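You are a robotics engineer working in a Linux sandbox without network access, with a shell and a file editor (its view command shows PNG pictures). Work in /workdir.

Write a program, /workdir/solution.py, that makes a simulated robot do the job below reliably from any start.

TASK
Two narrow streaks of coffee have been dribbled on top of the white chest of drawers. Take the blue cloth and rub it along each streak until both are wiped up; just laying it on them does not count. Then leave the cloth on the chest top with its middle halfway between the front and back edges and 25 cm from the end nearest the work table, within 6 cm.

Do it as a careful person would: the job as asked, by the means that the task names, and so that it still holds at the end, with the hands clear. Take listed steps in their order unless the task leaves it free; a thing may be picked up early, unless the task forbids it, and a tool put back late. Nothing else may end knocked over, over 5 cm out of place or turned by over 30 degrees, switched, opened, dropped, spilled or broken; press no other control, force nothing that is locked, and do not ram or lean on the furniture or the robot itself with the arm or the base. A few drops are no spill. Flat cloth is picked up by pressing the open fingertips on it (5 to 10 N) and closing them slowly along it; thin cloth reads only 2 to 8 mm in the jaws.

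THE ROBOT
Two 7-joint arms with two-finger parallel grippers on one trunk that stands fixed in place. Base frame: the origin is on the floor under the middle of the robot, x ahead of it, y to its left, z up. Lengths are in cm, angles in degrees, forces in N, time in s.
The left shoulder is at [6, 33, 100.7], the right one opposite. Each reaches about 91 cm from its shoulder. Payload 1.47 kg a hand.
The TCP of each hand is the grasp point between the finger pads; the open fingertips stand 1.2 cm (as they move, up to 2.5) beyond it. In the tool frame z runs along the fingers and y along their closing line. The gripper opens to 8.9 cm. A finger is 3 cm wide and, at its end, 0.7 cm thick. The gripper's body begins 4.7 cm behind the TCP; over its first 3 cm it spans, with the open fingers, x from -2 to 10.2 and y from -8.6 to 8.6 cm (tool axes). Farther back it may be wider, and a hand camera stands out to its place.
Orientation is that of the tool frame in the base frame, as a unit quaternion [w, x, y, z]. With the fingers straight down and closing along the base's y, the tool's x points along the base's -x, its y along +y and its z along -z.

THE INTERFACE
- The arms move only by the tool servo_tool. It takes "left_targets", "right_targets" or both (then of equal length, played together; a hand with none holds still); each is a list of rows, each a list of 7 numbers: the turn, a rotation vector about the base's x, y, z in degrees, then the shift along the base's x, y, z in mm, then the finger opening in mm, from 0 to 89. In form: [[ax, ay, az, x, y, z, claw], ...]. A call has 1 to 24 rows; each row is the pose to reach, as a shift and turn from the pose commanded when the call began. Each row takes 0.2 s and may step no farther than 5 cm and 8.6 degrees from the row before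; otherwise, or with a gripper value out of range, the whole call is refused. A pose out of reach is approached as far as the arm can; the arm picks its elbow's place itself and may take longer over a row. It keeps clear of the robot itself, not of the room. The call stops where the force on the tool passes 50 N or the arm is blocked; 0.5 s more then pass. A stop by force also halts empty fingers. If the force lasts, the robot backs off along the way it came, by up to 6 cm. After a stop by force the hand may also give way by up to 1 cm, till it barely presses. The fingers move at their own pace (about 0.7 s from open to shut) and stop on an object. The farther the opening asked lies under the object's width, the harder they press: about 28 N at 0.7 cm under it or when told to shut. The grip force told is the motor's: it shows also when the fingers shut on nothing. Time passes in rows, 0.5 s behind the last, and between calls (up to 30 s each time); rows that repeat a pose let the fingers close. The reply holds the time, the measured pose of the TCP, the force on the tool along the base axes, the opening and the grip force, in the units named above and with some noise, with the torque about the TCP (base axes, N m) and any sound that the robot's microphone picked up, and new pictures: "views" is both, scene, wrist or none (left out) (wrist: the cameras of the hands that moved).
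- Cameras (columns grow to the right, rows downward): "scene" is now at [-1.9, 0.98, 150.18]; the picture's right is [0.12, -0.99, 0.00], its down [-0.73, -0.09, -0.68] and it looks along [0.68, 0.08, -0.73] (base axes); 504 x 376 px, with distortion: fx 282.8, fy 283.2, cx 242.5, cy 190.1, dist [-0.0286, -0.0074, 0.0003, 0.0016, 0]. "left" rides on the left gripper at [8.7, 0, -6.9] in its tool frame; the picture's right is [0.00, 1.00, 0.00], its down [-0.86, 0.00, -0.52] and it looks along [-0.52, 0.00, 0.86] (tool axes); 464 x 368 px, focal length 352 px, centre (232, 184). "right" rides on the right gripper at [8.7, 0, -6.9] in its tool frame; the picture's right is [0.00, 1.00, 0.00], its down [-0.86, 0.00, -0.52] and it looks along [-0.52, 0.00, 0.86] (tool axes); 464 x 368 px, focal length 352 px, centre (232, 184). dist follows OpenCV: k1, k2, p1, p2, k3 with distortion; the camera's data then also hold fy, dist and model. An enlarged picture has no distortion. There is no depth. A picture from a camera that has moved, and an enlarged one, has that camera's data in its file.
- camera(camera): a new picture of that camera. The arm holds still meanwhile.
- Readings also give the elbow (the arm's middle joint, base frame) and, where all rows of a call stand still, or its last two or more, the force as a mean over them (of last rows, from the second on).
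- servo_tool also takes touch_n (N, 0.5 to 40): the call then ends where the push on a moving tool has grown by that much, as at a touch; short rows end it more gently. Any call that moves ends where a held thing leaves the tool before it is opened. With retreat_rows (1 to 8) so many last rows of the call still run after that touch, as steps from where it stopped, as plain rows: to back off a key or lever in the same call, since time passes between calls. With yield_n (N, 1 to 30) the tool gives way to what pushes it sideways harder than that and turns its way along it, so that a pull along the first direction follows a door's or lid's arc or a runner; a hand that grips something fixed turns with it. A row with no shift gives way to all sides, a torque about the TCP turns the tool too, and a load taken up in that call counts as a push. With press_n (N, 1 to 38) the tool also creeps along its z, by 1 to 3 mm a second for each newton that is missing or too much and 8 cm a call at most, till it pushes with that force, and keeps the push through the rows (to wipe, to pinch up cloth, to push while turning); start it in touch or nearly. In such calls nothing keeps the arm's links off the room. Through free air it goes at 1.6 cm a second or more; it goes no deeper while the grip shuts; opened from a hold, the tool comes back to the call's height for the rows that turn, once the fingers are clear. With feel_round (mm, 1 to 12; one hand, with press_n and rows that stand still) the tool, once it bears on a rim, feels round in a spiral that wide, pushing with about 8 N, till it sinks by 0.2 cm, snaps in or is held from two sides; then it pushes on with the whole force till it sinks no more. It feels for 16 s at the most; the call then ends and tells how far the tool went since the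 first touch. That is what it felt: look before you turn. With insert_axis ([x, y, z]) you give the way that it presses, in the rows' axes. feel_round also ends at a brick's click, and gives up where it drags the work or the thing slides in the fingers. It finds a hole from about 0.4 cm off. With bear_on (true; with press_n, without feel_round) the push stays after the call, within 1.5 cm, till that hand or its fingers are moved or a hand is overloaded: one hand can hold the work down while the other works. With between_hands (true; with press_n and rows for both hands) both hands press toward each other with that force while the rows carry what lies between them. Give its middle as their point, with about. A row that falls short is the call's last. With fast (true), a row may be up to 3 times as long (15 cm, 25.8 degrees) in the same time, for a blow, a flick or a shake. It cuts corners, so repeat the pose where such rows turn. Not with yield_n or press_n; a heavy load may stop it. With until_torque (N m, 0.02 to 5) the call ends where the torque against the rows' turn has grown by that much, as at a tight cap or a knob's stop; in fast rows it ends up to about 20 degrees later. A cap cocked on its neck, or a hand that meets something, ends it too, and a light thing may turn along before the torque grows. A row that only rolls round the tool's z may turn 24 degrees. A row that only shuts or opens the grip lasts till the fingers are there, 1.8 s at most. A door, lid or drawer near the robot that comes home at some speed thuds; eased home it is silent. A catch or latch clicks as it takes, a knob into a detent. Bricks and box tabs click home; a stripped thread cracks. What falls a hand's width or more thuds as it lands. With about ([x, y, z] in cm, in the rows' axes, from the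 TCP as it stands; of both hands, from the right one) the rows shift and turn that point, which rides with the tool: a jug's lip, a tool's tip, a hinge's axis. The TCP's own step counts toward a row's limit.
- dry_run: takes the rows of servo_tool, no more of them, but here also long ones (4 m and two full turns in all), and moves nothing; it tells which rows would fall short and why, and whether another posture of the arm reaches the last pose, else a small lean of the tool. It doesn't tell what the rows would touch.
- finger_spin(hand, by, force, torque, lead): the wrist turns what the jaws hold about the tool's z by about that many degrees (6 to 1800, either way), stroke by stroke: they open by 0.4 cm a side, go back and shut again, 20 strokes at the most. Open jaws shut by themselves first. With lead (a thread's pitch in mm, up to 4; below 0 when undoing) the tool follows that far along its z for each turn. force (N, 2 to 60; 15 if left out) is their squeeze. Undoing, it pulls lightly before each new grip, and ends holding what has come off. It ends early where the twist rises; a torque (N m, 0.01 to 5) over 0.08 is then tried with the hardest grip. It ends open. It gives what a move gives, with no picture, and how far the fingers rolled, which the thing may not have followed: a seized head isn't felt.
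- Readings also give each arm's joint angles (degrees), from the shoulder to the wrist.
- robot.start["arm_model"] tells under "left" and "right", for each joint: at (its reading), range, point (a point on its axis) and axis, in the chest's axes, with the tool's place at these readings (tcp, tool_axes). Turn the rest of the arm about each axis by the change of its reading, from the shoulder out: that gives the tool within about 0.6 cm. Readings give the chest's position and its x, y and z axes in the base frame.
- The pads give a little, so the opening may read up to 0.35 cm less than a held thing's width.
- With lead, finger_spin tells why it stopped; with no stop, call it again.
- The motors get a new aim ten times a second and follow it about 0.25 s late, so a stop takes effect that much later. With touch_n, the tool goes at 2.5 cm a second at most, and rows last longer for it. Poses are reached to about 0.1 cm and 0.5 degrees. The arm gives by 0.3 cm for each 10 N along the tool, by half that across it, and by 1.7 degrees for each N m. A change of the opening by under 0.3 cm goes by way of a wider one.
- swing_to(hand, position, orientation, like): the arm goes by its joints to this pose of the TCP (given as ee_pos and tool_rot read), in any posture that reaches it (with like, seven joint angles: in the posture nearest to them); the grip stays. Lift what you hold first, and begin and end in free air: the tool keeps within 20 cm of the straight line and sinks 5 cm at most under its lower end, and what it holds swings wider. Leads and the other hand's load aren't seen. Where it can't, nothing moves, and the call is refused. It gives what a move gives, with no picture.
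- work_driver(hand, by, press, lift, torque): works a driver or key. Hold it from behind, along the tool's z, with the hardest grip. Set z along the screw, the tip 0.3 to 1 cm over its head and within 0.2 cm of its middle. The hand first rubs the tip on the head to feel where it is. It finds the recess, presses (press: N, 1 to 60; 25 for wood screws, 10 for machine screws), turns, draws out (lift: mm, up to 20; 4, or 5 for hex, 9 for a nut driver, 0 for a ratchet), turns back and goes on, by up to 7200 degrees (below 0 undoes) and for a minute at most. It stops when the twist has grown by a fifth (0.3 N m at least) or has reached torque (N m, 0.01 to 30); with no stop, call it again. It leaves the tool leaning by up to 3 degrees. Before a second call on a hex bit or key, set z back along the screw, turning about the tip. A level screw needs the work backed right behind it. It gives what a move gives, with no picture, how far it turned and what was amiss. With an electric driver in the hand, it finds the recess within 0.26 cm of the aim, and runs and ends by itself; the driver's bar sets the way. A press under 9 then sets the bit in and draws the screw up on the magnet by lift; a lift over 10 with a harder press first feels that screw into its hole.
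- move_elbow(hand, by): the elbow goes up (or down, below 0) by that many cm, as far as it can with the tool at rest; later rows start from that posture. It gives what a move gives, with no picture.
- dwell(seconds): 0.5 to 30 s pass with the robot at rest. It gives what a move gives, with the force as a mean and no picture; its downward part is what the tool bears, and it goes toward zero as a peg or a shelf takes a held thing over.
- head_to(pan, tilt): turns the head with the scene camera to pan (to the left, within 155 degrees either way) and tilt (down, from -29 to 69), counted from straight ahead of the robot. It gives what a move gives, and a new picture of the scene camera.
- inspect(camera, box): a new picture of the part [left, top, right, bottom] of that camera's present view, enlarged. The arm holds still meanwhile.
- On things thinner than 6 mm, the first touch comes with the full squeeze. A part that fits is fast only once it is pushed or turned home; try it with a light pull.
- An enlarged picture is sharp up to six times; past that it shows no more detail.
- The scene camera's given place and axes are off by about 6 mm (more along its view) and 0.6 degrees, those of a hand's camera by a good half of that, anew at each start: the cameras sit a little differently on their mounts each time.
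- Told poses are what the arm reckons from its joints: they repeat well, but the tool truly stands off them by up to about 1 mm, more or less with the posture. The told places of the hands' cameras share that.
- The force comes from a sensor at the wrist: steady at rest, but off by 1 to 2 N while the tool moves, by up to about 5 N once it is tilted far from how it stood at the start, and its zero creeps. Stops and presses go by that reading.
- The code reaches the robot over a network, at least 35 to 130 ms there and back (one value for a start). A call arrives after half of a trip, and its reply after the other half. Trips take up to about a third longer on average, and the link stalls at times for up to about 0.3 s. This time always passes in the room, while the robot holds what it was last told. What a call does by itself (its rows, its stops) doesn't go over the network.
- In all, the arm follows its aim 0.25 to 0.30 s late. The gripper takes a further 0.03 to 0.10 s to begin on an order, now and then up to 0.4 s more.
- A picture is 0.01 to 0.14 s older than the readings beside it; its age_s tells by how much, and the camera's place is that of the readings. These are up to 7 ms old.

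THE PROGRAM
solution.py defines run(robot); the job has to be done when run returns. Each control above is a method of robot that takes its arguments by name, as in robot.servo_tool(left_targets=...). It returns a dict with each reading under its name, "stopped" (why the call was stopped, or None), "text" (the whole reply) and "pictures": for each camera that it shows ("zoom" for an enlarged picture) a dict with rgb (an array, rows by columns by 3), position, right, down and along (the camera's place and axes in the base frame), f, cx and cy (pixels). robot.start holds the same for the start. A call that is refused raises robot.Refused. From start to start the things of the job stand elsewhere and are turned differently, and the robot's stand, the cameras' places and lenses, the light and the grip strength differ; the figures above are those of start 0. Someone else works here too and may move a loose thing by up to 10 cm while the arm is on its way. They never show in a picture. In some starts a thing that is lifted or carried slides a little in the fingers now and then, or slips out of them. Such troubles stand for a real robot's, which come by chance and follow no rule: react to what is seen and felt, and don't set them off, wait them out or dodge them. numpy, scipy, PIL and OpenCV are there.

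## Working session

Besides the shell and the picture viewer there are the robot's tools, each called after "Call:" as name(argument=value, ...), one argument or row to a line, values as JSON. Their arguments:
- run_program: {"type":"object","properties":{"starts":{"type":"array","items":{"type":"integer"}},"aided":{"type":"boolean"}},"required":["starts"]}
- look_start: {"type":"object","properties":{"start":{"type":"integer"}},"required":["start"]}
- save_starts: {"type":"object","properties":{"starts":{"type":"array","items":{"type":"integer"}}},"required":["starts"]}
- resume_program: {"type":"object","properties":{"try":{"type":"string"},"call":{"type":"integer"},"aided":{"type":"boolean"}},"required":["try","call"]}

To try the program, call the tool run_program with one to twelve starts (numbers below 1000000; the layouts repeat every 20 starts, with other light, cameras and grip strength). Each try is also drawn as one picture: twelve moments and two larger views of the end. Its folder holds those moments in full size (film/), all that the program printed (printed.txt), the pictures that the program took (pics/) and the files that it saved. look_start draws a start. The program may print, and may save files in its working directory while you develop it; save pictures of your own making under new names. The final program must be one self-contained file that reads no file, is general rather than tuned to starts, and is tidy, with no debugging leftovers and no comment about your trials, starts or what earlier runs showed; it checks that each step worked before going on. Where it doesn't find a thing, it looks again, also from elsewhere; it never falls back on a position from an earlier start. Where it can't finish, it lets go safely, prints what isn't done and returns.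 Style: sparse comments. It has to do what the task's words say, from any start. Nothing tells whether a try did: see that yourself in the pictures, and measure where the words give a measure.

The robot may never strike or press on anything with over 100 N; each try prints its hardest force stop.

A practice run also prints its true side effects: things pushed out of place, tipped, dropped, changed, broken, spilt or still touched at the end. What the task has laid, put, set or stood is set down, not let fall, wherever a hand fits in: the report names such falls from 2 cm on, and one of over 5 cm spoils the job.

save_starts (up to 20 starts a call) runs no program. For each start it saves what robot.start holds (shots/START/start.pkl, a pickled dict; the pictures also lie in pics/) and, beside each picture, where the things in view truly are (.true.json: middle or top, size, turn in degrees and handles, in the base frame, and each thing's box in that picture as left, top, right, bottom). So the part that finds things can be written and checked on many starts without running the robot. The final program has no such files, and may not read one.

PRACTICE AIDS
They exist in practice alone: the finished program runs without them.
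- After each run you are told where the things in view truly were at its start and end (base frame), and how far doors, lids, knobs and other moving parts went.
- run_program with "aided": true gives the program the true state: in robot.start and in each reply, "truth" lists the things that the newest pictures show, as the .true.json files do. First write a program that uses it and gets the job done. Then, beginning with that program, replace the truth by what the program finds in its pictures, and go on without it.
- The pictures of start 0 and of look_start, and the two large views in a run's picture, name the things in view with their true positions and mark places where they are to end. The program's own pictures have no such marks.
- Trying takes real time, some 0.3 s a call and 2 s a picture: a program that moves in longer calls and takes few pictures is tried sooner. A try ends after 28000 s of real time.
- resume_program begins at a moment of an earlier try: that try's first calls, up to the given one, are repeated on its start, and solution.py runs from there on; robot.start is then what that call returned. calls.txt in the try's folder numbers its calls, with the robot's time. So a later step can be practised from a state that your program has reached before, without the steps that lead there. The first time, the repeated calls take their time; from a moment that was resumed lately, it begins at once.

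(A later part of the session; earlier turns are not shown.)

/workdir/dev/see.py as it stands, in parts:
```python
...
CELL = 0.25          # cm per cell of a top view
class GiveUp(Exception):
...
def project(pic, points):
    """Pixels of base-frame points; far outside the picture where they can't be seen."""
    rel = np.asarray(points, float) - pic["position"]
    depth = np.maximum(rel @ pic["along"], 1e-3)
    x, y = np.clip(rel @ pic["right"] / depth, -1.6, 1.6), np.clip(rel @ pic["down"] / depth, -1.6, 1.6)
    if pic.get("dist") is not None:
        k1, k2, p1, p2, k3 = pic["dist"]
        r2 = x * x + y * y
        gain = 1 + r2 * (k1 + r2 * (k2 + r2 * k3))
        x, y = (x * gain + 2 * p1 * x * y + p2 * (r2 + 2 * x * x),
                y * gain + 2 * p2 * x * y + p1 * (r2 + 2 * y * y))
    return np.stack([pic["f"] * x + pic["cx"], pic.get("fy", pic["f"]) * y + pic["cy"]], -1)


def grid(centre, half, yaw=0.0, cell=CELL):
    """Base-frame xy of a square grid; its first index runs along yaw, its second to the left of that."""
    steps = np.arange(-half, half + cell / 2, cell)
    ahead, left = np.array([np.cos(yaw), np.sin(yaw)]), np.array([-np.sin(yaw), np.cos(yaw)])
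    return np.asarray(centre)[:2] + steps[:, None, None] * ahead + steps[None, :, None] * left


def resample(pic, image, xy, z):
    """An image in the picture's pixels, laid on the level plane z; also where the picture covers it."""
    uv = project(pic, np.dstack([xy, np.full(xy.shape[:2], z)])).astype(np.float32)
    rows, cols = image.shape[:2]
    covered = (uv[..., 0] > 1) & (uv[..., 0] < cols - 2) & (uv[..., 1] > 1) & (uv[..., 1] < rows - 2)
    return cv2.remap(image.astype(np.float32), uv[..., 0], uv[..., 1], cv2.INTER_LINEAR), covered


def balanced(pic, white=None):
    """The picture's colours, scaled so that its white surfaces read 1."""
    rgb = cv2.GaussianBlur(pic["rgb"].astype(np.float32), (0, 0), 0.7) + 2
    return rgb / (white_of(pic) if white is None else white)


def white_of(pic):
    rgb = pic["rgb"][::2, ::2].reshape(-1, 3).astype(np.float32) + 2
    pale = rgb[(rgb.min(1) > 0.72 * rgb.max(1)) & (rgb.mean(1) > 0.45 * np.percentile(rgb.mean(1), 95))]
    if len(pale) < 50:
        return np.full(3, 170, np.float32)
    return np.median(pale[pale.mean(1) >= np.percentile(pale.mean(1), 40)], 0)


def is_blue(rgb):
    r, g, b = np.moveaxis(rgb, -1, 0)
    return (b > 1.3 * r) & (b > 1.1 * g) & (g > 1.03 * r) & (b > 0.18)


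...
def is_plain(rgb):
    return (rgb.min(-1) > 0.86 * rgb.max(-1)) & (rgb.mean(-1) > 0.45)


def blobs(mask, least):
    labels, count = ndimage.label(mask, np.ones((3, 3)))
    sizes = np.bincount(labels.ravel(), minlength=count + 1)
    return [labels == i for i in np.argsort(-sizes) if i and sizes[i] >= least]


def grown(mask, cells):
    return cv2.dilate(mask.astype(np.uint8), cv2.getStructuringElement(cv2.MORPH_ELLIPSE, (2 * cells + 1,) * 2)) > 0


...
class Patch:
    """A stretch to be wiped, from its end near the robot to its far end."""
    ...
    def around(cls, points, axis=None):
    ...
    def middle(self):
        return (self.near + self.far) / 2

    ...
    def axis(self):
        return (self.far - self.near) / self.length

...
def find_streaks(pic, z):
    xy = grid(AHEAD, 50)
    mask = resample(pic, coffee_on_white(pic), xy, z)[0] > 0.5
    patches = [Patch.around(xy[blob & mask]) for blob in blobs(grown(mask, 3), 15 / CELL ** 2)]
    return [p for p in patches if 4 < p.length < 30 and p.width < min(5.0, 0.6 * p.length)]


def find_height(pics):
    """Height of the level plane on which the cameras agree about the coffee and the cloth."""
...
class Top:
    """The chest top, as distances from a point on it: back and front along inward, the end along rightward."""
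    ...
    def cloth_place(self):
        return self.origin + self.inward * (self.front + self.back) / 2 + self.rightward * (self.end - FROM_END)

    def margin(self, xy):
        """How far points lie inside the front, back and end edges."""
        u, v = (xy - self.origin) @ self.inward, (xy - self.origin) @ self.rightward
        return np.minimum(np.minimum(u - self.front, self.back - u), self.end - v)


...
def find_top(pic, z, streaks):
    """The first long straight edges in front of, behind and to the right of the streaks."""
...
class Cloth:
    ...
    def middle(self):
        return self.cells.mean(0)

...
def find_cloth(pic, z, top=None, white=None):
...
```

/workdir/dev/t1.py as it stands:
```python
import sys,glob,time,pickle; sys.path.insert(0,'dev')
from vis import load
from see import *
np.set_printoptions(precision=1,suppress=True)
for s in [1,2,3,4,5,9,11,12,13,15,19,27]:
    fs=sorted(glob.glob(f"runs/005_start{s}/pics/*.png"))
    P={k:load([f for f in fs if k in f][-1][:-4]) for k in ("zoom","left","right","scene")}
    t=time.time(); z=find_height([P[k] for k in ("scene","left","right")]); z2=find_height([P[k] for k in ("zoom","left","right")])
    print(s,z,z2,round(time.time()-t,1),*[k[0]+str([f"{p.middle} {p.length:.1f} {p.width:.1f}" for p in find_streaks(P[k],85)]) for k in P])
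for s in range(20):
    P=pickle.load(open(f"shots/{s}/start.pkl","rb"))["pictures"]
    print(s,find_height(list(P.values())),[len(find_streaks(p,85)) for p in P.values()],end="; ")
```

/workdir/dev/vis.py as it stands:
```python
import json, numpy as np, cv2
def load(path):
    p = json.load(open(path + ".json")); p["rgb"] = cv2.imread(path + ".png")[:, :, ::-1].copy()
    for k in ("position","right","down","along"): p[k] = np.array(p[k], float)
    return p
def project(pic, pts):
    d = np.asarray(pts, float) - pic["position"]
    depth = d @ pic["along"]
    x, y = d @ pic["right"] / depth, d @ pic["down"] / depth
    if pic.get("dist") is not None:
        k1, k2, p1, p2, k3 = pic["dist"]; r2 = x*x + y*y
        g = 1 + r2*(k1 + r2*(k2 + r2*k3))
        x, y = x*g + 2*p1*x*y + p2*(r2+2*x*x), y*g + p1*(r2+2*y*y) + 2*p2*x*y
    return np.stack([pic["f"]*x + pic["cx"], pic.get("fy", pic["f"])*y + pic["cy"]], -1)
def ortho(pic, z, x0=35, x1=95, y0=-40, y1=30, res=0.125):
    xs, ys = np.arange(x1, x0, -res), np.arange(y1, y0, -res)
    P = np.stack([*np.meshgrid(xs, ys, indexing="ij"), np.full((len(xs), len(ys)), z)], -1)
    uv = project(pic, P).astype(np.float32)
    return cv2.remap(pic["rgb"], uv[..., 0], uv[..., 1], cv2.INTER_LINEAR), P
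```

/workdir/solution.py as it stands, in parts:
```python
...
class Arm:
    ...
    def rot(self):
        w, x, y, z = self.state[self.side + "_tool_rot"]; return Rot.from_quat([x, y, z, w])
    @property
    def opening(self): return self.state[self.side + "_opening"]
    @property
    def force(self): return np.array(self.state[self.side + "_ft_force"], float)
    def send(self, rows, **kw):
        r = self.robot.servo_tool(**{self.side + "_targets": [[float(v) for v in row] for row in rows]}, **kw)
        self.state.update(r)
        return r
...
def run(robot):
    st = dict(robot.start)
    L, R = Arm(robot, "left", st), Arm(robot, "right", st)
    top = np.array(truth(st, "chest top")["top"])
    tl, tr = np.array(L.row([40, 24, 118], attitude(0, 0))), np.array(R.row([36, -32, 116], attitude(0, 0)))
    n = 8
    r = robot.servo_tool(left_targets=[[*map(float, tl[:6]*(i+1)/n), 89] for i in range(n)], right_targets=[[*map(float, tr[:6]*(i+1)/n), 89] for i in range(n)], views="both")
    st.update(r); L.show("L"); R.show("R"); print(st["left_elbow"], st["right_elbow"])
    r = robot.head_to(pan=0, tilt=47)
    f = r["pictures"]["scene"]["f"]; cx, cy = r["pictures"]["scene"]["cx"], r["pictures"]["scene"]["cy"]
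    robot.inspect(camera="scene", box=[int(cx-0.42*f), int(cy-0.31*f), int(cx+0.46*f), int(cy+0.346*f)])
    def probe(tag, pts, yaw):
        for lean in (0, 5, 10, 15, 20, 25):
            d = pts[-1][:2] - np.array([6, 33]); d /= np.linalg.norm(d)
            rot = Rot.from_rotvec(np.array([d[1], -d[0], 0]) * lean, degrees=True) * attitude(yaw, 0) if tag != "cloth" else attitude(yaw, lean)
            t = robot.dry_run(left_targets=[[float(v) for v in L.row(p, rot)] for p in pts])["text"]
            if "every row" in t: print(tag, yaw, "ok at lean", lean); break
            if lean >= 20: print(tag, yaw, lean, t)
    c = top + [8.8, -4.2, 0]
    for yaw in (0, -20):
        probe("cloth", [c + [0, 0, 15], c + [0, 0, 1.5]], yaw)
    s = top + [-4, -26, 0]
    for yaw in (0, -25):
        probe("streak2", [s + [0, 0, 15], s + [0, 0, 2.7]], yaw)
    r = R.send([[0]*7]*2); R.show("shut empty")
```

View /workdir/view/a.png

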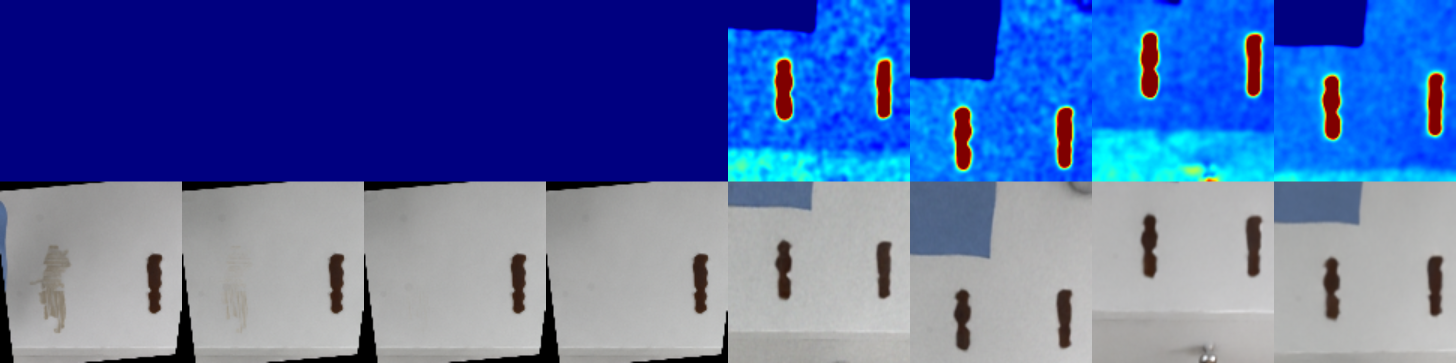

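```bash
cd /workdir; cat >> dev/see.py <<'EOF'


def cloth_has_moved(pic, z, cloth, white):
    """Whether the picture shows cloth where there was none, or bare top where it lay."""
    xy = grid(cloth.middle, 25)
    view, covered = resample(pic, balanced(pic, white), xy, z)
    was = np.zeros(covered.shape, bool)
    was[tuple(np.clip(np.rint((cloth.cells - xy[0, 0]) / CELL).astype(int), 0, len(was) - 1).T)] = True
    slack = round(2.0 / CELL)
    changed = (is_blue(view) & ~grown(was, slack)) | (is_plain(view) & ~grown(~was, slack))
    return (changed & covered).sum() * CELL ** 2 > 12


def find_smears(pic, z, top, streak):
    """What is left of a streak, as a patch or None, and how much of its place the picture shows."""
    xy = grid(streak.middle, streak.length / 2 + 10, np.arctan2(streak.axis[1], streak.axis[0]))
    rgb = balanced(pic)
    view, covered = resample(pic, rgb, xy, z)
    tint = cv2.GaussianBlur(resample(pic, np.log(rgb[..., 1] / rgb[..., 2]), xy, z)[0], (0, 0), 1.5)
    along = np.clip((xy - streak.near) @ streak.axis, 0, streak.length)
    distance = np.linalg.norm(xy - streak.near - along[..., None] * streak.axis, axis=-1)
    visible = ~grown(is_blue(view) | ~covered, 2) & (top.margin(xy) > 1)
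    clean = tint[visible & is_plain(view)]
    if len(clean) < 100:
        return None, 0.0
    level = np.median(clean)
    stained = visible & (distance < 6.5) & (tint - level > max(0.025, 7 * np.median(np.abs(clean - level))))
    spots = blobs(stained, 0.6 / CELL ** 2)
    patch = Patch.around(xy[np.any(spots, 0)], streak.axis) if spots else None
    return patch, visible[distance < 2].mean()
EOF
cat > dev/act.py <<'EOF'


# ---------------------------------------------------------------- moving

OPEN, SHUT = 89.0, 0.0
DOWN = Rotation.from_quat([0, 1, 0, 0])
STRAIGHT_DOWN = dict(insert_axis=[0, 0, -1])


class Hand:
    """One arm, moved to poses in the base frame."""

    def __init__(self, robot, side, readings):
        self.robot, self.side, self.readings = robot, side, readings
        self.shoulder = np.array(robot.start["arm_model"][side]["point"][1][:2]) + readings["chest position"][:2]
        self.claw = OPEN

    @property
    def pos(self):
        return np.array(self.readings[self.side + "_ee_pos"], float)

    @property
    def rot(self):
        return Rotation.from_quat(np.roll(self.readings[self.side + "_tool_rot"], -1))

    @property
    def opening(self):
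        return self.readings[self.side + "_opening"]

    @property
    def push(self):
        return self.readings[self.side + "_ft_force"][2]

    @property
    def tip_depth(self):
        """How far the lowest edge of the fingertips lies under the TCP."""
        axes = self.rot.as_matrix()
        return (1.2 if self.claw else 2.5) * abs(axes[2, 2]) + 1.5 * abs(axes[2, 0])

    def outward(self, xy):
        return (xy - self.shoulder) / np.linalg.norm(xy - self.shoulder)

    def offset(self, pos, rot):
        return np.r_[(rot * self.rot.inv()).as_rotvec(degrees=True), (np.asarray(pos) - self.pos) * 10]

    def targets(self, offsets, claws=None):
        claws = [self.claw] * len(offsets) if claws is None else claws
        return {self.side + "_targets": [[*map(float, o), float(c)] for o, c in zip(offsets, claws)]}

    def servo(self, offsets, claws=None, **options):
        reply = self.robot.servo_tool(**self.targets(offsets, claws), **options)
        self.readings.update(reply)
        return reply

    def move(self, pos, rot=None, step=3.0, **options):
        """Go along a straight line, in rows of step cm at the most."""
        rot = self.rot if rot is None else rot
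        for _ in range(6):
            whole = self.offset(pos, rot)
            count = max(1, int(np.ceil(max(np.linalg.norm(whole[:3]) / 6, np.linalg.norm(whole[3:]) / 10 / step))))
            reply = self.servo([whole * (i + 1) / count for i in range(min(count, 24))], **options)
            if count <= 24 or reply["stopped"]:
                break
        return reply

    def attitude(self, points, least_lean=5):
        """The most upright attitude in which the hand reaches all the points with a little to spare."""
        farthest = max(points, key=lambda p: np.linalg.norm(p[:2] - self.shoulder))
        out = self.outward(farthest[:2])
        heading = Rotation.from_euler("z", 0.6 * np.arctan2(out[1], out[0]))
        for lean in range(least_lean, 26, 5):
            rot = heading * Rotation.from_euler("y", -lean, degrees=True) * DOWN
            offsets = [self.offset(p + np.r_[0.7 * out, 0], rot) for p in points]
            if "fall short" not in self.robot.dry_run(**self.targets(offsets))["text"]:
                break
        return rot

    def touch_down(self, z):
        """Lower the fingertips onto a surface expected at height z; whether they met it."""
        x, y, _ = self.pos
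        return bool(self.move([x, y, z + self.tip_depth - 3], step=0.5, touch_n=3)["stopped"])

    def press(self, force, claws):
        """Keep a push on the surface while the fingers go through these openings."""
        self.claw = claws[-1]
        return self.servo([np.zeros(6)] * len(claws), claws, press_n=force, **STRAIGHT_DOWN)

    def rub(self, corners, force, step=1.4):
        """Slide along a path on the surface under a steady push; whether it ran to its end."""
        path, here = [], self.pos[:2]
        for corner in corners:
            count = max(1, int(np.ceil(np.linalg.norm(corner - here) / step)))
            path += [here + (corner - here) * (i + 1) / count for i in range(count)]
            here = corner
        for first in range(0, len(path), 24):
            offsets = [np.r_[0, 0, 0, (p - self.pos[:2]) * 10, 0] for p in path[first:first + 24]]
            if self.servo(offsets, press_n=force, **STRAIGHT_DOWN)["stopped"]:
                return False
        return True


# ---------------------------------------------------------------- the job

PINCH_N, RUB_N = 7.0, 8.0
CARRY = 14.5         # TCP over the top, at which the hanging cloth just clears it
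VIEWPOINTS = [       # left TCP, right TCP, head pan and tilt
    ([38, 17, 118], [36, -27, 117], 0, 47),
    ([32, 24, 122], [30, -20, 122], 12, 42),
    ([42, 30, 120], [40, -36, 120], -12, 52),
]
RIGHT_REST = [26, -48, 116]


class ClothLost(Exception):
    pass


class Job:
    """The left hand works; the right one only lends its camera."""

    def __init__(self, robot):
        self.robot = robot
        readings = dict(robot.start)
        self.hand, self.helper = Hand(robot, "left", readings), Hand(robot, "right", readings)
        self.z = self.top = self.white = self.cloth_xy = None
        self.views, self.streaks = {}, []
        self.head_error = np.zeros(3)
        self.height_felt = self.holding = self.wiped = self.placed = False

    def above(self, xy, height):
        return np.r_[xy, self.z + height]

    def go(self, pos, rot=None, **options):
        """A move through free air that has to arrive, with the cloth if it is held."""
        reply = self.hand.move(pos, rot, **options)
        self.check_hold()
        if reply["stopped"] and np.linalg.norm(self.hand.pos - pos) > 2:
            raise GiveUp(f"the arm was stopped on its way ({reply['stopped']})")
        return reply

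    def rise(self, height):
        if self.hand.pos[2] < self.z + height - 1:
            self.go(self.above(self.hand.pos[:2], height), step=2.0)

    def check_hold(self):
        if not self.holding or self.hand.opening > 0.1:
            return
        pic = self.robot.camera(camera="left")["pictures"]["left"]
        u, v = project(pic, self.hand.pos + self.hand.rot.apply([1.5, 0, 3.5])).astype(int)
        if is_blue(balanced(pic, self.white))[v - 25:v + 15, u - 30:u + 30].mean() < 0.4:
            self.holding, self.cloth_xy = False, self.hand.pos[:2]
            raise ClothLost

    def corrected(self, pic):
        return dict(pic, position=pic["position"] - self.head_error)

    def scene(self):
        return self.corrected(self.robot.camera(camera="scene")["pictures"]["scene"])

    def enlarge(self, points, low, high):
        """An enlarged head picture of the top round the points, from low to high cm beyond them in x and y."""
        (x0, y0), (x1, y1) = np.min(points, 0) - low, np.max(points, 0) + high
        pic = self.corrected(self.views["scene"])
        uv = project(pic, [[x, y, self.z] for x in (x0, x1) for y in (y0, y1)])
        uv = np.clip(uv, 0, np.array(pic["rgb"].shape[1::-1]) - 1)
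        box = [int(v) for v in (*uv.min(0), *uv.max(0))]
        return self.robot.inspect(camera="scene", box=box)["pictures"]["zoom"]

    def survey(self):
        """Find the top's height and edges, the streaks and the cloth."""
        for left, right, pan, tilt in VIEWPOINTS:
            self.views = {"left": self.hand.move(left, DOWN, views="wrist")["pictures"]["left"],
                          "right": self.helper.move(right, DOWN, views="wrist")["pictures"]["right"],
                          "scene": self.robot.head_to(pan=pan, tilt=tilt)["pictures"]["scene"]}
            self.head_error = np.zeros(3)
            self.z = find_height(list(self.views.values()))
            cloth = self.z and find_cloth(self.views["scene"], self.z)
            if not cloth:
                continue
            streaks = [s for s in find_streaks(self.views["scene"], self.z)
                       if np.linalg.norm(s.middle - cloth.middle) < 55]
            if len(streaks) < (1 if left is VIEWPOINTS[-1][0] else 2):
                continue
            self.views["zoom"] = self.enlarge([s.middle for s in streaks], (20, 22), (44, 20))
            if self.measure():
                self.white, self.cloth_xy = white_of(self.views["left"]), cloth.middle
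                return
        raise GiveUp("the chest top with the cloth and the coffee on it wasn't found")

    def measure(self):
        """Place streaks and edges by the survey's pictures; the hands' nearer cameras correct the head's."""
        close = [s for side in ("left", "right") for s in find_streaks(self.views[side], self.z)]
        errors = [s.middle - c.middle for s in find_streaks(self.views["zoom"], self.z) for c in close
                  if np.linalg.norm(s.middle - c.middle) < 5 and abs(s.length - c.length) < 2]
        if not errors:
            return False
        self.head_error = np.r_[np.mean(errors, 0), 0]
        zoom = self.corrected(self.views["zoom"])
        streaks = sorted(find_streaks(zoom, self.z), key=lambda s: -s.middle[1])
        top = streaks and find_top(zoom, self.z, streaks)
        if top:
            self.top, self.streaks = top, streaks
        return bool(top)

    def look_at_cloth(self):
        """The cloth as the hand's camera sees it from above; the head looks too if that fails."""
        cloth = None
        for back, side in ((12, 0), (12, 0), (15, 6), (15, -6), (22, 0)):
            out = self.hand.outward(self.cloth_xy)
            lookout = self.above(self.cloth_xy - back * out + side * np.array([-out[1], out[0]]), 10 + back * 0.85)
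            self.rise(12)
            pic = self.go(lookout, self.hand.attitude([lookout], 10), views="wrist")["pictures"]["left"]
            seen = find_cloth(pic, self.z, self.top, self.white)
            if seen and seen.whole:
                self.cloth_xy = seen.middle
                return seen
            seen = max(seen, find_cloth(self.scene(), self.z, self.top), key=lambda c: c.area if c else 0)
            if seen:
                cloth, self.cloth_xy = seen, seen.middle
        if cloth is None:
            raise GiveUp("the cloth isn't to be seen on the chest top")
        return cloth

    def take_cloth(self):
        hand = self.hand
        for _ in range(6):
            hand.claw = OPEN
            cloth = self.look_at_cloth()
            free = cloth.cells[self.top.margin(cloth.cells) > 3]
            if not len(free):
                raise GiveUp("the cloth lies too near an edge to be pinched up")
            spot = free[np.argmin(np.linalg.norm(free - cloth.middle, axis=1))]
            rot = hand.attitude([self.above(spot, 7), self.above(spot, 1.5)])
            reply = self.go(self.above(spot, 7), rot, views="wrist")
            if cloth_has_moved(reply["pictures"]["left"], self.z, cloth, self.white):
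                continue
            if not hand.touch_down(self.z):
                raise GiveUp("the fingers didn't meet the chest top where it was seen")
            felt = hand.pos[2] - hand.tip_depth - 0.1
            if not self.height_felt and abs(felt - self.z) < 3.5:
                self.z, self.height_felt = felt, True
                self.measure()
            hand.press(PINCH_N, [OPEN] * 3)
            hand.press(PINCH_N, [*np.linspace(OPEN - 5, SHUT, 17), SHUT, SHUT])
            self.holding = True
            try:
                self.lift()
                return
            except ClothLost:
                pass
        raise GiveUp("the cloth couldn't be picked up")

    def lift(self):
        """Up from the surface, drawing back toward the shoulder only as far as the reach asks."""
        self.rise(6)
        here = self.hand.pos[:2]
        spare = np.clip(np.linalg.norm(here - self.hand.shoulder) - 68, 0, 4)
        self.go(self.above(here - spare * self.hand.outward(here), CARRY), step=2.0)

    def set_down(self, xy, others=()):
        """Carry the cloth over xy and lower it till the fingertips bear on it."""
        hand = self.hand
        rot = hand.attitude([self.above(xy, CARRY), *(self.above(p, 3) for p in (xy, *others))])
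        self.go(self.above(xy, CARRY), rot, step=2.5)
        self.go(self.above(xy, hand.tip_depth + 2), step=2.0)
        touched = hand.touch_down(self.z)
        self.check_hold()
        if not touched:
            raise GiveUp("the cloth didn't meet the chest top")

    def wipe(self, patch):
        """Rub to and fro along the patch: down its middle, along its sides, and down its middle again."""
        def run_out(end, direction, most):
            return next((p for p in (end + direction * d for d in np.arange(most, 0, -0.5))
                         if self.top.margin(p) > 3.5), end)

        far, near = run_out(patch.far, patch.axis, 2.5), run_out(patch.near, -patch.axis, 2.0)
        across = np.array([-patch.axis[1], patch.axis[0]])
        side = float(np.clip(patch.width / 2, 1.5, 3.5))
        self.set_down(far, [near, far - side * across])
        self.hand.press(RUB_N, [SHUT] * 2)
        for there, back in ((0, 0), (side, -side), (-side / 2, side / 2)):
            path = [far + there * across, near + there * across, near + back * across, far + back * across]
            done = self.hand.rub(path, RUB_N)
            self.check_hold()
            if not done:
                break
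        self.lift()

    def coffee_left(self):
        """Patches still to be wiped, seen with the cloth held out of the way."""
        place = self.top.cloth_place
        for height in (CARRY + 3.5, CARRY + 10):
            if self.holding:
                self.go(self.above(place, height), self.hand.attitude([self.above(place, height)]), step=2.5)
            self.streaks += [s for s in find_streaks(self.scene(), self.z)
                             if self.top.margin(s.middle) > 1 and np.linalg.norm(s.middle - place) < 45
                             and all(np.linalg.norm(s.middle - k.middle) > 6 for k in self.streaks)]
            zoom = self.corrected(self.enlarge([p for s in self.streaks for p in (s.near, s.far)], 8, 8))
            found = [find_smears(zoom, self.z, self.top, s) for s in self.streaks]
            if not self.holding or min(shown for _, shown in found) > 0.9:
                break
        return [patch for patch, _ in found if patch]

    def let_go(self):
        self.hand.press(4, list(np.linspace(8, OPEN, 8)))
        self.holding, self.cloth_xy = False, self.hand.pos[:2]
        self.hand.move(self.hand.pos - self.hand.rot.apply([0, 0, 12]), step=1.5)

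    def with_cloth(self, action, *args):
        """Do a step that needs the cloth, picking it up first and again if it slips out."""
        for _ in range(5):
            if not self.holding:
                self.take_cloth()
            try:
                return action(*args)
            except ClothLost:
                print("The cloth slipped out of the fingers; picking it up again.")
        raise GiveUp("the cloth keeps slipping out of the fingers")

    def wipe_up(self, patches):
        for _ in range(5):
            for patch in patches:
                self.with_cloth(self.wipe, patch)
            patches = self.with_cloth(self.coffee_left)
            if not patches:
                break
        self.wiped = not patches and len(self.streaks) >= 2

    def put_away(self):
        place = aim = self.top.cloth_place
        for _ in range(4):
            self.with_cloth(self.set_down, aim)
            self.let_go()
            miss = self.look_at_cloth().middle - place
            self.placed = np.linalg.norm(miss) < 5
            if np.linalg.norm(miss) < 3.5:
                return
            aim = place - np.clip(miss / 2, -2, 2)

    def work(self):
        self.survey()
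        self.helper.move(RIGHT_REST, DOWN)
        self.take_cloth()
        self.wipe_up(list(self.streaks))
        self.put_away()
        left = self.coffee_left()
        if left and self.wiped:
            self.wiped = self.placed = False
            self.wipe_up(left)
            self.put_away()
        self.wiped = self.wiped and not (left and self.coffee_left())

    def withdraw(self):
        """Lay down what is held and take the hand clear of the chest."""
        if self.z is None:
            return
        if self.holding:
            try:
                self.rise(CARRY)
                self.set_down(self.top.cloth_place)
            except (GiveUp, ClothLost):
                if self.holding:
                    self.hand.touch_down(self.z)
            if self.holding:
                self.let_go()
        self.hand.claw = OPEN
        if self.hand.pos[2] < self.z + 15:
            self.hand.move(self.above(self.hand.pos[:2] - 4 * self.hand.outward(self.hand.pos[:2]), 18), step=2.0)


def run(robot):
    job = Job(robot)
    for step in (job.work, job.withdraw):
        try:
            step()
        except (GiveUp, robot.Refused) as reason:
            print(f"Stopped: {reason}.")
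    undone = [text for done, text in ((job.wiped, "the coffee isn't all wiped up"),
                                      (job.placed, "the cloth isn't known to lie at its place")) if not done]
    print("Not done: " + "; ".join(undone) + "." if undone else "Both streaks are wiped up and the cloth is in its place.")
EOF
cat > dev/shim.py <<'EOF'


_run = run
class _Log:
    def __init__(s, r): s._r = r; s.start = r.start; s.Refused = r.Refused
    def __getattr__(s, n):
        f = getattr(s._r, n)
        def g(**k):
            import sys
            r = f(**k)
            fr = sys._getframe(1); names = []
            while fr and len(names) < 6 and fr.f_code.co_name != "run": names.append(fr.f_code.co_name); fr = fr.f_back
            names = [x for x in names if x not in ("servo", "move", "go", "work", "with_cloth")][:2]
            with open("log.txt", "a") as o:
                if n == "servo_tool":
                    h = "left" if "left_targets" in k else "right"
                    print(r["clock"], h[0], "<".join(names), r[h+"_ee_pos"], "F", r[h+"_ft_force"], "o", r[h+"_opening"], "g", r[h+"_grasp_force"], "q", [round(x) for x in r[h+"_joint angles"]], "ez", r[h+"_elbow"][2], r["stopped"] and r["stopped"][:110], "SHORT" if "out of reach" in r["text"] else "", [l for l in r["text"].split("\n") if "sound" in l or "heard" in l] or "", file=o)
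                elif n == "dry_run": print("  dry", r["text"][:90], file=o)
                else: print(" ", n, "<".join(names), file=o)
            return r
        return g
def _wrap(name):
    f = globals()[name]
    def g(*a, **k):
        r = f(*a, **k)
        with open("log.txt", "a") as o:
            print("   >", name, (r.middle.round(1), r.area, r.whole) if isinstance(r, Cloth) else (r.cloth_place.round(1), r.back - r.front) if isinstance(r, Top) else r, file=o)
        return r
    globals()[name] = g
for _n in ("find_height", "find_top", "find_cloth", "cloth_has_moved", "find_smears"): _wrap(_n)
def run(robot):
    np.set_printoptions(precision=1, suppress=True)
    _run(_Log(robot))
EOF
cat dev/see.py dev/act.py dev/shim.py > solution.py; python3 -c "import solution"; cat > dev/t4.py <<'EOF'
import sys,glob; sys.path.insert(0,'dev')
from vis import load
from see import *
np.set_printoptions(precision=1,suppress=True)
top=Top(np.array([53.4,-7.]),0,-10.,33.5,22.)
S=Patch(np.array([48.2,1.4]),np.array([58,1.4]),2.4)
for f in sorted(glob.glob("runs/004_start0/pics/*zoom.png"))[-4:]: print(find_smears(load(f[:-4]),85,top,S))
P="runs/002_start0/pics/"; w=white_of(load(P+"014_left")); c=find_cloth(load(P+"014_left"),85); print(c.middle,c.area,c.whole)
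for d in ([0,0],[2,0],[0,2],[3,0],[-3,0],[0,3],[0,-3],[5,0],[-5,0],[0,5],[0,-5],[-8,0]): print(d,cloth_has_moved(load(P+"016_left"),85,Cloth(c.cells+d,True),w),end="; ")
import pickle
for s in range(20):
    for k,p in pickle.load(open(f"shots/{s}/start.pkl","rb"))["pictures"].items():
        for q in find_streaks(p,85):
            if not(abs(q.length-10)<1.5 and -25<q.middle[1]<4): print(s,k,q)
EOF
python3 dev/t4.py
```

```text
(Patch(near=array([44.7,  1.6]), far=array([60. ,  1.6]), width=np.float64(6.25)), np.float64(1.0))
(Patch(near=array([45.7,  1.3]), far=array([52.2,  1.3]), width=np.float64(3.5)), np.float64(1.0))
(None, np.float64(1.0))
(None, np.float64(1.0))
[73.3  5.4] 410.6875 True
[0, 0] False; [2, 0] False; [0, 2] False; [3, 0] False; [-3, 0] True; [0, 3] True; [0, -3] False; [5, 0] True; [-5, 0] True; [0, 5] True; [0, -5] True; [-8, 0] True; 4 scene Patch(near=array([ 68.9, -30.1]), far=array([ 75.8, -26.8]), width=np.float64(3.8916718734680567))
```

```bash
cd /workdir; sed -i 's/(g > 0.85 \* b) \& (g < 0.42)/(g > 0.9 * b) \& (g < 0.42) \& (r < 0.55)/' dev/see.py; python3 dev/t4.py | tail -2; python3 dev/t1.py | tail -1; cat dev/see.py dev/act.py dev/shim.py > solution.py
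```

```text
[73.3  5.4] 410.6875 True
[0, 0] False; [2, 0] False; [0, 2] False; [3, 0] False; [-3, 0] True; [0, 3] True; [0, -3] False; [5, 0] True; [-5, 0] True; [0, 5] True; [0, -5] True; [-8, 0] True; 0 85.0 [2, 1, 1]; 1 85.5 [2, 1, 1]; 2 85.0 [2, 1, 1]; 3 85.0 [1, 2, 1]; 4 84.0 [2, 2, 1]; 5 86.5 [2, 1, 1]; 6 84.5 [2, 2, 1]; 7 85.5 [2, 1, 1]; 8 84.5 [2, 2, 1]; 9 86.0 [2, 2, 1]; 10 84.0 [2, 1, 1]; 11 84.5 [2, 1, 1]; 12 84.5 [2, 1, 1]; 13 85.5 [2, 1, 1]; 14 85.0 [2, 1, 1]; 15 83.5 [2, 2, 1]; 16 85.0 [2, 1, 1]; 17 84.5 [2, 1, 1]; 18 85.0 [2, 2, 1]; 19 83.5 [2, 1, 0]; 
```

Call:
run_program(
  starts=[2,4,1],
)

```text
start 2: the program ran to its end; ended at 144 s after 81 calls; force stops 0; side effects: none; picture: runs/006_start2/film.png
truly, at the start (base frame, cm): smooth polishing cloth middle [77.8, 5.8, 85.1], its own corners [[67.8, 16.2, 85.1], [67.2, -3.6, 85.1], [87.1, -4.2, 85.1], [87.6, 15.5, 85.1]], 100% lying open; stock chest top top [69.0, 10.0, 85.0], turned -90.0 degrees; gift box lid middle [58.0, 28.0, 88.0], turned -90.0 degrees; small gift box middle [58.0, 28.0, 86.7], turned -90.0 degrees; gift box lid middle [58.0, 41.0, 88.0], turned -90.0 degrees; sponge middle [70.0, 27.0, 86.6]; small gift box middle [58.0, 41.0, 86.7], turned -90.0 degrees; top stock chest drawer middle [62.4, 10.0, 72.3], slid to 0.0 (shut 0.0, open 34.3)
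truly, at the end (base frame, cm): smooth polishing cloth middle [66.6, -6.7, 86.2], its own corners [[62.5, -6.2, 85.1], [63.9, -7.7, 85.0], [73.8, -8.6, 85.1], [68.3, -6.4, 85.0]], 27% lying open; stock chest top top [69.0, 10.0, 85.0], turned -90.0 degrees; gift box lid middle [58.0, 28.0, 88.0], turned -90.0 degrees; small gift box middle [58.0, 28.0, 86.7], turned -90.0 degrees; dial middle [77.8, -23.0, 89.8], turned to 0.0 degrees (shut 0.0, open 355.0); top stock chest drawer middle [62.4, 10.0, 72.3], slid to 0.0 (shut 0.0, open 34.3); sponge middle [70.0, 27.0, 86.6]; kitchen timer middle [77.8, -23.0, 86.7], turned -90.0 degrees; measuring jug middle [32.5, -59.5, 83.2], turned 95.0 degrees; bead tube stopper middle [82.0, 24.0, 94.4], turned -93.0 degrees; seed bead tube middle [82.0, 24.0, 90.2], turned -93.0 degrees; bead tube stopper middle [82.0, 28.0, 94.4], turned -102.0 degrees; seed bead tube middle [82.0, 28.0, 90.2], turned -102.0 degrees; cleaner lid middle [52.9, -61.0, 87.0], turned to -0.0 degrees (shut 0.0, open 105.0); bead tube stopper middle [82.0, 32.0, 94.4], turned -101.0 degrees; cleaner start button middle [45.8, -63.0, 81.1], slid to -0.0 (shut 0.0, open 0.2)
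truly, parts that move: top stock chest drawer slides from 0 (shut) to 343 (open) mm: 0 at the start, 0 to 0 on the way, 0 at the end; cleaner lid turns from 0 (shut) to 105 (open) degrees: -0 at the start, -0 to -0 on the way, -0 at the end; cleaner start button slides from 0 (shut) to 2 (open) mm: -0 at the start, -0 to -0 on the way, -0 at the end; dial turns from 0 (shut) to 355 (open) degrees: 0 at the start, 0 to 0 on the way, 0 at the end; second stock chest drawer slides from 0 (shut) to 343 (open) mm: 0 at the start, 0 to 0 on the way, 0 at the end
Both streaks are wiped up and the cloth is in its place.

start 4: the program ran to its end; ended at 97 s after 59 calls; force stops 0; side effects: none; picture: runs/006_start4/film.png
truly, at the start (base frame, cm): smooth polishing cloth middle [72.8, 0.8, 85.1], its own corners [[62.8, 11.1, 85.1], [62.2, -8.6, 85.1], [82.1, -9.2, 85.1], [82.6, 10.5, 85.1]], 100% lying open; stock chest top top [64.0, 5.0, 85.0], turned -90.0 degrees; gift box lid middle [53.0, 23.0, 88.0], turned -90.0 degrees; small gift box middle [53.0, 23.0, 86.7], turned -90.0 degrees; dial middle [65.0, -28.0, 89.8], turned to 0.0 degrees (shut 0.0, open 355.0); kitchen timer middle [65.0, -28.0, 86.7], turned -90.0 degrees; gift box lid middle [53.0, 36.0, 88.0], turned -90.0 degrees; sponge middle [65.0, 22.0, 86.6]; small gift box middle [53.0, 36.0, 86.7], turned -90.0 degrees; top stock chest drawer middle [57.4, 5.0, 72.3], slid to 0.0 (shut 0.0, open 34.3)
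truly, at the end (base frame, cm): smooth polishing cloth middle [63.0, -10.2, 86.0], its own corners [[60.0, -4.0, 85.0], [58.1, -11.8, 85.1], [69.1, -19.3, 85.1], [66.6, -7.6, 85.4]], 45% lying open; stock chest top top [64.0, 5.0, 85.0], turned -90.0 degrees; gift box lid middle [53.0, 23.0, 88.0], turned -90.0 degrees; dial middle [65.0, -28.0, 89.8], turned to 0.0 degrees (shut 0.0, open 355.0); small gift box middle [53.0, 23.0, 86.7], turned -90.0 degrees; sponge middle [65.0, 22.0, 86.6]; kitchen timer middle [65.0, -28.0, 86.7], turned -90.0 degrees; top stock chest drawer middle [57.4, 5.0, 72.3], slid to 0.0 (shut 0.0, open 34.3); seed bead tube middle [77.0, 19.0, 90.2], turned -93.0 degrees; measuring jug middle [27.5, -64.5, 83.2], turned 95.0 degrees; cleaner lid middle [47.8, -66.0, 87.0], turned to -0.0 degrees (shut 0.0, open 105.0); gift box lid middle [53.0, 36.0, 88.0], turned -90.0 degrees; cleaner start button middle [40.8, -68.0, 81.1], slid to -0.0 (shut 0.0, open 0.2); small gift box middle [53.0, 36.0, 86.7], turned -90.0 degrees; bead tube rack middle [77.0, 29.0, 86.7], turned -90.0 degrees
truly, parts that move: dial turns from 0 (shut) to 355 (open) degrees: 0 at the start, 0 to 0 on the way, 0 at the end; top stock chest drawer slides from 0 (shut) to 343 (open) mm: 0 at the start, 0 to 0 on the way, 0 at the end; cleaner lid turns from 0 (shut) to 105 (open) degrees: -0 at the start, -0 to -0 on the way, -0 at the end; second stock chest drawer slides from 0 (shut) to 343 (open) mm: 0 at the start, 0 to 0 on the way, 0 at the end; cleaner start button slides from 0 (shut) to 2 (open) mm: -0 at the start, -0 to -0 on the way, -0 at the end
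Both streaks are wiped up and the cloth is in its place.

start 1: the program ran to its end; ended at 141 s after 71 calls; force stops 0; side effects: none; picture: runs/006_start1/film.png
truly, at the start (base frame, cm): smooth polishing cloth middle [67.8, 0.8, 85.1], its own corners [[57.8, 11.1, 85.1], [57.2, -8.6, 85.1], [77.1, -9.2, 85.1], [77.6, 10.5, 85.1]], 100% lying open; stock chest top top [59.0, 5.0, 85.0], turned -90.0 degrees; gift box lid middle [48.0, 23.0, 88.0], turned -90.0 degrees; small gift box middle [48.0, 23.0, 86.7], turned -90.0 degrees; sponge middle [60.0, 22.0, 86.6]; gift box lid middle [48.0, 36.0, 88.0], turned -90.0 degrees; small gift box middle [48.0, 36.0, 86.7], turned -90.0 degrees; seed bead tube middle [72.0, 19.0, 90.2], turned -93.0 degrees; seed bead tube middle [72.0, 23.0, 90.2], turned -102.0 degrees; top stock chest drawer middle [52.4, 5.0, 72.3], slid to 0.0 (shut 0.0, open 34.3); seed bead tube middle [72.0, 27.0, 90.2], turned -101.0 degrees; bead tube stopper middle [72.0, 31.0, 94.4], turned -100.0 degrees; seed bead tube middle [72.0, 31.0, 90.2], turned -100.0 degrees; bead tube stopper middle [72.0, 35.0, 94.4], turned -92.0 degrees; bead tube rack middle [72.0, 29.0, 86.7], turned -90.0 degrees; seed bead tube middle [72.0, 35.0, 90.2], turned -92.0 degrees
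truly, at the end (base frame, cm): smooth polishing cloth middle [57.4, -11.8, 86.3], its own corners [[52.3, -15.5, 86.2], [54.6, -12.1, 85.1], [58.6, -14.0, 85.1], [58.5, -13.0, 85.1]], 17% lying open; stock chest top top [59.0, 5.0, 85.0], turned -90.0 degrees; dial middle [71.0, -15.4, 89.8], turned to 0.0 degrees (shut 0.0, open 355.0); kitchen timer middle [71.0, -15.4, 86.7], turned -90.0 degrees; gift box lid middle [48.0, 23.0, 88.0], turned -90.0 degrees; small gift box middle [48.0, 23.0, 86.7], turned -90.0 degrees; sponge middle [60.0, 22.0, 86.6]; bead tube stopper middle [72.0, 19.0, 94.4], turned -93.0 degrees; top stock chest drawer middle [52.4, 5.0, 72.3], slid to 0.0 (shut 0.0, open 34.3); seed bead tube middle [72.0, 19.0, 90.2], turned -93.0 degrees; bead tube stopper middle [72.0, 23.0, 94.4], turned -102.0 degrees; measuring jug middle [22.5, -64.5, 83.2], turned 95.0 degrees; cleaner lid middle [42.8, -66.0, 87.0], turned to -0.0 degrees (shut 0.0, open 105.0); seed bead tube middle [72.0, 23.0, 90.2], turned -102.0 degrees; bead tube stopper middle [72.0, 27.0, 94.4], turned -101.0 degrees; seed bead tube middle [72.0, 27.0, 90.2], turned -101.0 degrees
truly, parts that move: top stock chest drawer slides from 0 (shut) to 343 (open) mm: 0 at the start, 0 to 0 on the way, 0 at the end; dial turns from 0 (shut) to 355 (open) degrees: 0 at the start, 0 to 0 on the way, 0 at the end; cleaner lid turns from 0 (shut) to 105 (open) degrees: -0 at the start, -0 to -0 on the way, -0 at the end; cleaner start button slides from 0 (shut) to 2 (open) mm: -0 at the start, -0 to -0 on the way, -0 at the end; second stock chest drawer slides from 0 (shut) to 343 (open) mm: 0 at the start, 0 to 0 on the way, 0 at the end
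Both streaks are wiped up and the cloth is in its place.
```

```bash
cd /workdir; ls runs/006_start2; cut -c1-175 runs/006_start2/log.txt | grep -v "dry "
```

```text
calls.txt
film
film.png
log.txt
pics
printed.txt
solution.py
1.6 l survey [37.99, 17.02, 118.02] F [-0.3, 0.1, -0.2] o 8.9 g 0.1 q [50, -20, -18, 101, -6, 99, -147] ez 129.9 None  
3.0 r survey [35.97, -27.07, 117.01] F [0.3, -0.1, -0.4] o 8.9 g 0.1 q [60, -37, -29, 110, -17, 102, -148] ez 126.9 None  
  head_to survey
   > find_height 85.5
   > find_cloth (array([78. ,  6.2]), 382.125, np.True_)
  inspect enlarge<survey
   > find_top (array([68.2, -4.9]), np.float64(44.75))
8.3 r  [26.0, -47.95, 115.95] F [-0.2, 0.5, -0.4] o 8.9 g 0.1 q [55, -67, -31, 114, -35, 123, -160] ez 116.41 None  
11.2 l look_at_cloth<take_cloth [66.82, 10.33, 105.77] F [-0.5, 0.1, 0.4] o 8.9 g 0.0 q [32, 29, -17, 67, 7, 76, -176] ez 123.9 None  
   > find_cloth (array([77.2,  5.7]), 373.5, np.True_)
14.0 l take_cloth [77.27, 5.8, 92.55] F [-0.4, 0.4, -0.1] o 8.9 g 0.1 q [26, 58, -13, 42, 9, 66, -174] ez 112.01 None  
   > cloth_has_moved False
17.3 l touch_down<take_cloth [77.25, 5.69, 86.68] F [-0.9, -0.3, 1.3] o 8.9 g 0.8 q [27, 58, -12, 50, 8, 57, -174] ez 111.7 stopped in row 14 (left hand): the force on the too
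   > find_top (array([68.6, -5.1]), np.float64(45.25))
19.4 l press<take_cloth [77.25, 5.68, 86.67] F [-0.6, 0.8, 6.5] o 8.93 g 0.6 q [27, 58, -12, 51, 8, 56, -174] ez 111.78 None  
32.0 l press<take_cloth [77.33, 5.78, 87.89] F [0.7, 0.3, 6.9] o 0.61 g 4.3 q [27, 57, -11, 50, 8, 58, -174] ez 112.1 None  
33.8 l rise<lift [77.19, 5.77, 90.11] F [-0.2, -0.1, 0.3] o 0.61 g 4.9 q [26, 57, -11, 47, 8, 62, -174] ez 112.29 None  
35.6 l lift<take_cloth [73.4, 7.21, 99.58] F [-0.1, -0.1, -0.6] o 0.61 g 5.1 q [28, 42, -11, 57, 5, 66, -174] ez 119.0 None  
37.4 l set_down<wipe [64.73, 1.28, 99.6] F [-0.5, -0.1, -0.2] o 0.64 g 4.2 q [35, 38, -10, 60, 6, 77, -172] ez 120.61 None  
39.0 l set_down<wipe [64.81, 1.37, 89.62] F [0.0, 0.2, 0.3] o 0.64 g 4.2 q [34, 40, -8, 74, 5, 62, -172] ez 119.99 None  
40.6 l touch_down<set_down [64.88, 1.33, 88.03] F [-0.1, -0.1, 1.6] o 0.64 g 4.8 q [34, 41, -8, 75, 5, 60, -172] ez 119.61 stopped in row 5 (left hand): the force on the tool 
41.7 l press<wipe [64.88, 1.31, 87.94] F [-0.6, 0.4, 5.0] o 0.64 g 4.3 q [34, 40, -8, 75, 5, 60, -172] ez 119.6 None  
47.1 l rub<wipe [64.64, 1.23, 87.9] F [-3.0, 0.3, 8.7] o 0.61 g 4.7 q [32, 40, -4, 76, 2, 59, -170] ez 119.78 None  
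52.5 l rub<wipe [60.65, -0.26, 87.89] F [-2.7, 0.4, 7.4] o 0.61 g 4.3 q [32, 34, 0, 86, -1, 56, -165] ez 122.0 None  
53.7 l rub<wipe [64.76, -0.18, 87.88] F [-2.8, 0.0, 8.4] o 0.61 g 4.3 q [30, 42, 0, 73, -1, 61, -167] ez 118.99 None  
59.1 l rub<wipe [63.44, 2.09, 87.88] F [-2.6, 0.4, 7.5] o 0.61 g 4.7 q [26, 37, 3, 81, -3, 57, -168] ez 120.98 None  
59.9 l rub<wipe [64.7, 2.03, 87.88] F [-2.7, 0.2, 8.1] o 0.61 g 4.5 q [26, 39, 3, 77, -3, 59, -168] ez 120.1 None  
61.0 l rise<lift [64.74, 2.21, 90.42] F [-0.1, -0.4, 0.2] o 0.61 g 4.3 q [26, 38, 3, 75, -3, 62, -168] ez 120.6 None  
62.8 l lift<wipe [64.76, 2.22, 99.56] F [-0.2, 0.3, 0.2] o 0.61 g 4.7 q [25, 37, 4, 62, -4, 76, -168] ez 121.11 None  
66.1 l set_down<wipe [64.55, -15.96, 99.61] F [-0.8, 0.1, -0.1] o 0.64 g 4.1 q [39, 53, 6, 40, -11, 69, -160] ez 114.2 None  
68.5 l set_down<wipe [64.41, -16.05, 89.93] F [-0.6, 0.0, 0.0] o 0.61 g 4.5 q [40, 52, 3, 58, -10, 52, -158] ez 114.9 None  
70.3 l touch_down<set_down [64.43, -16.08, 88.28] F [-1.0, 0.0, 1.9] o 0.61 g 4.5 q [40, 52, 3, 59, -11, 50, -158] ez 114.39 stopped in row 6 (left hand): the force on the too
71.3 l press<wipe [64.43, -16.06, 88.21] F [-1.0, -0.1, 5.2] o 0.61 g 4.7 q [40, 52, 3, 60, -11, 50, -158] ez 114.5 None  
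76.7 l rub<wipe [64.39, -16.12, 87.98] F [-3.6, 0.1, 8.6] o 0.61 g 4.3 q [38, 52, 6, 60, -14, 49, -156] ez 114.4 None  
82.1 l rub<wipe [60.56, -17.44, 87.97] F [-3.4, 0.5, 7.4] o 0.61 g 4.1 q [39, 47, 8, 69, -17, 46, -151] ez 116.68 None  
83.3 l rub<wipe [64.55, -17.52, 87.98] F [-3.6, 0.2, 7.2] o 0.61 g 4.4 q [38, 56, 9, 53, -16, 53, -155] ez 112.63 None  
88.7 l rub<wipe [63.15, -15.24, 87.97] F [-3.8, 0.4, 8.2] o 0.61 g 3.9 q [34, 49, 11, 67, -19, 47, -153] ez 116.18 None  
89.5 l rub<wipe [64.5, -15.17, 87.99] F [-3.8, -0.4, 8.0] o 0.61 g 3.8 q [34, 51, 11, 62, -19, 49, -154] ez 114.99 None  
90.5 l rise<lift [64.53, -15.07, 90.32] F [-1.0, 0.1, 0.1] o 0.61 g 4.5 q [34, 50, 12, 60, -18, 52, -155] ez 115.51 None  
92.5 l lift<wipe [61.51, -12.49, 99.52] F [-0.3, 0.4, 0.1] o 0.61 g 4.2 q [32, 37, 14, 68, -17, 58, -156] ez 121.21 None  
94.4 l coffee_left<wipe_up [68.66, -5.11, 103.12] F [-0.7, -0.5, -0.1] o 0.61 g 4.1 q [28, 52, 13, 34, -14, 80, -163] ez 114.81 None  
  camera scene<coffee_left
  inspect enlarge<coffee_left
   > find_smears (None, np.float64(1.0))
   > find_smears (None, np.float64(1.0))
95.8 l set_down<put_away [68.55, -5.12, 99.51] F [-1.0, -0.2, 0.4] o 0.61 g 4.8 q [26, 47, 13, 49, -14, 71, -162] ez 116.89 None  
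97.4 l set_down<put_away [68.73, -5.17, 89.79] F [-0.7, -0.1, 0.5] o 0.61 g 4.5 q [24, 48, 13, 63, -16, 56, -159] ez 116.49 None  
99.1 l touch_down<set_down [68.7, -5.17, 88.1] F [-0.5, -0.4, 1.3] o 0.61 g 4.6 q [24, 49, 13, 65, -16, 54, -159] ez 116.09 stopped in row 6 (left hand): the force on the tool
102.7 l press<let_go [68.67, -5.18, 86.99] F [-0.9, 0.3, 0.3] o 8.83 g 0.0 q [24, 49, 13, 66, -17, 52, -158] ez 115.9 None  
104.9 l let_go<put_away [65.69, -4.24, 98.59] F [-0.6, -0.2, 0.1] o 8.9 g 0.1 q [23, 38, 16, 67, -15, 63, -159] ez 120.79 None  
106.5 l look_at_cloth<put_away [58.43, 1.15, 105.22] F [-0.4, 0.3, 0.5] o 8.9 g 0.1 q [18, 20, 18, 81, -9, 70, -162] ez 126.62 None  
   > find_cloth (array([71.4, -2.4]), 105.0, np.True_)
107.6 l look_at_cloth<take_cloth [60.87, 3.29, 105.27] F [-0.6, -0.3, 0.3] o 8.9 g 0.0 q [16, 22, 17, 77, -9, 72, -164] ez 125.81 None  
   > find_cloth (array([71.3, -2.4]), 103.8125, np.True_)
110.3 l take_cloth<put_away [71.25, -2.48, 92.16] F [-0.5, 0.3, 0.3] o 8.9 g 0.1 q [24, 59, 14, 39, -15, 74, -164] ez 111.5 None  
   > cloth_has_moved False
113.7 l touch_down<take_cloth [71.32, -2.47, 86.55] F [-0.6, 0.0, 0.6] o 8.9 g 0.9 q [23, 59, 14, 48, -16, 65, -162] ez 111.59 stopped in row 14 (left hand): the force on the 
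114.9 l press<take_cloth [71.31, -2.47, 86.48] F [-1.9, 0.7, 6.6] o 8.93 g 1.1 q [23, 59, 14, 49, -16, 64, -162] ez 111.59 None  
127.3 l press<take_cloth [71.38, -2.44, 87.77] F [-0.8, 1.2, 6.9] o 0.9 g 27.4 q [23, 58, 14, 48, -16, 66, -162] ez 111.99 None  
128.3 l rise<lift [71.19, -2.51, 90.44] F [-0.8, -0.6, 0.0] o 0.9 g 27.4 q [23, 58, 15, 44, -16, 70, -163] ez 112.19 None  
129.9 l lift<take_cloth [67.69, -0.53, 99.42] F [-0.4, -0.1, -0.3] o 0.9 g 28.5 q [20, 43, 17, 55, -15, 74, -162] ez 118.69 None  
132.1 l set_down<put_away [67.28, -6.54, 99.61] F [-0.5, -0.2, 0.1] o 0.9 g 27.8 q [26, 46, 17, 50, -17, 71, -160] ez 117.29 None  
133.7 l set_down<put_away [67.2, -6.54, 89.78] F [-1.0, -0.2, 0.2] o 0.9 g 28.2 q [24, 47, 16, 66, -19, 55, -156] ez 117.0 None  
135.5 l touch_down<set_down [67.28, -6.58, 87.94] F [-0.4, -0.3, 1.7] o 0.9 g 28.0 q [24, 48, 16, 66, -20, 53, -156] ez 116.5 stopped in row 6 (left hand): the force on the to
139.3 l press<let_go [67.22, -6.5, 86.68] F [-0.5, -0.2, 1.7] o 8.9 g 0.1 q [24, 48, 16, 68, -20, 51, -156] ez 116.28 None  
141.7 l let_go<put_away [64.26, -5.43, 98.1] F [-0.7, -0.2, 0.1] o 8.9 g 0.1 q [22, 36, 19, 70, -18, 62, -157] ez 121.29 None  
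144.0 l look_at_cloth<put_away [57.24, -0.1, 105.26] F [-0.6, 0.1, 0.2] o 8.9 g 0.0 q [16, 20, 22, 82, -11, 71, -160] ez 126.71 None  
   > find_cloth (array([67.9, -6.5]), 98.25, np.True_)
  camera scene<coffee_left
  inspect enlarge<coffee_left
   > find_smears (None, np.float64(1.0))
   > find_smears (None, np.float64(1.0))
```

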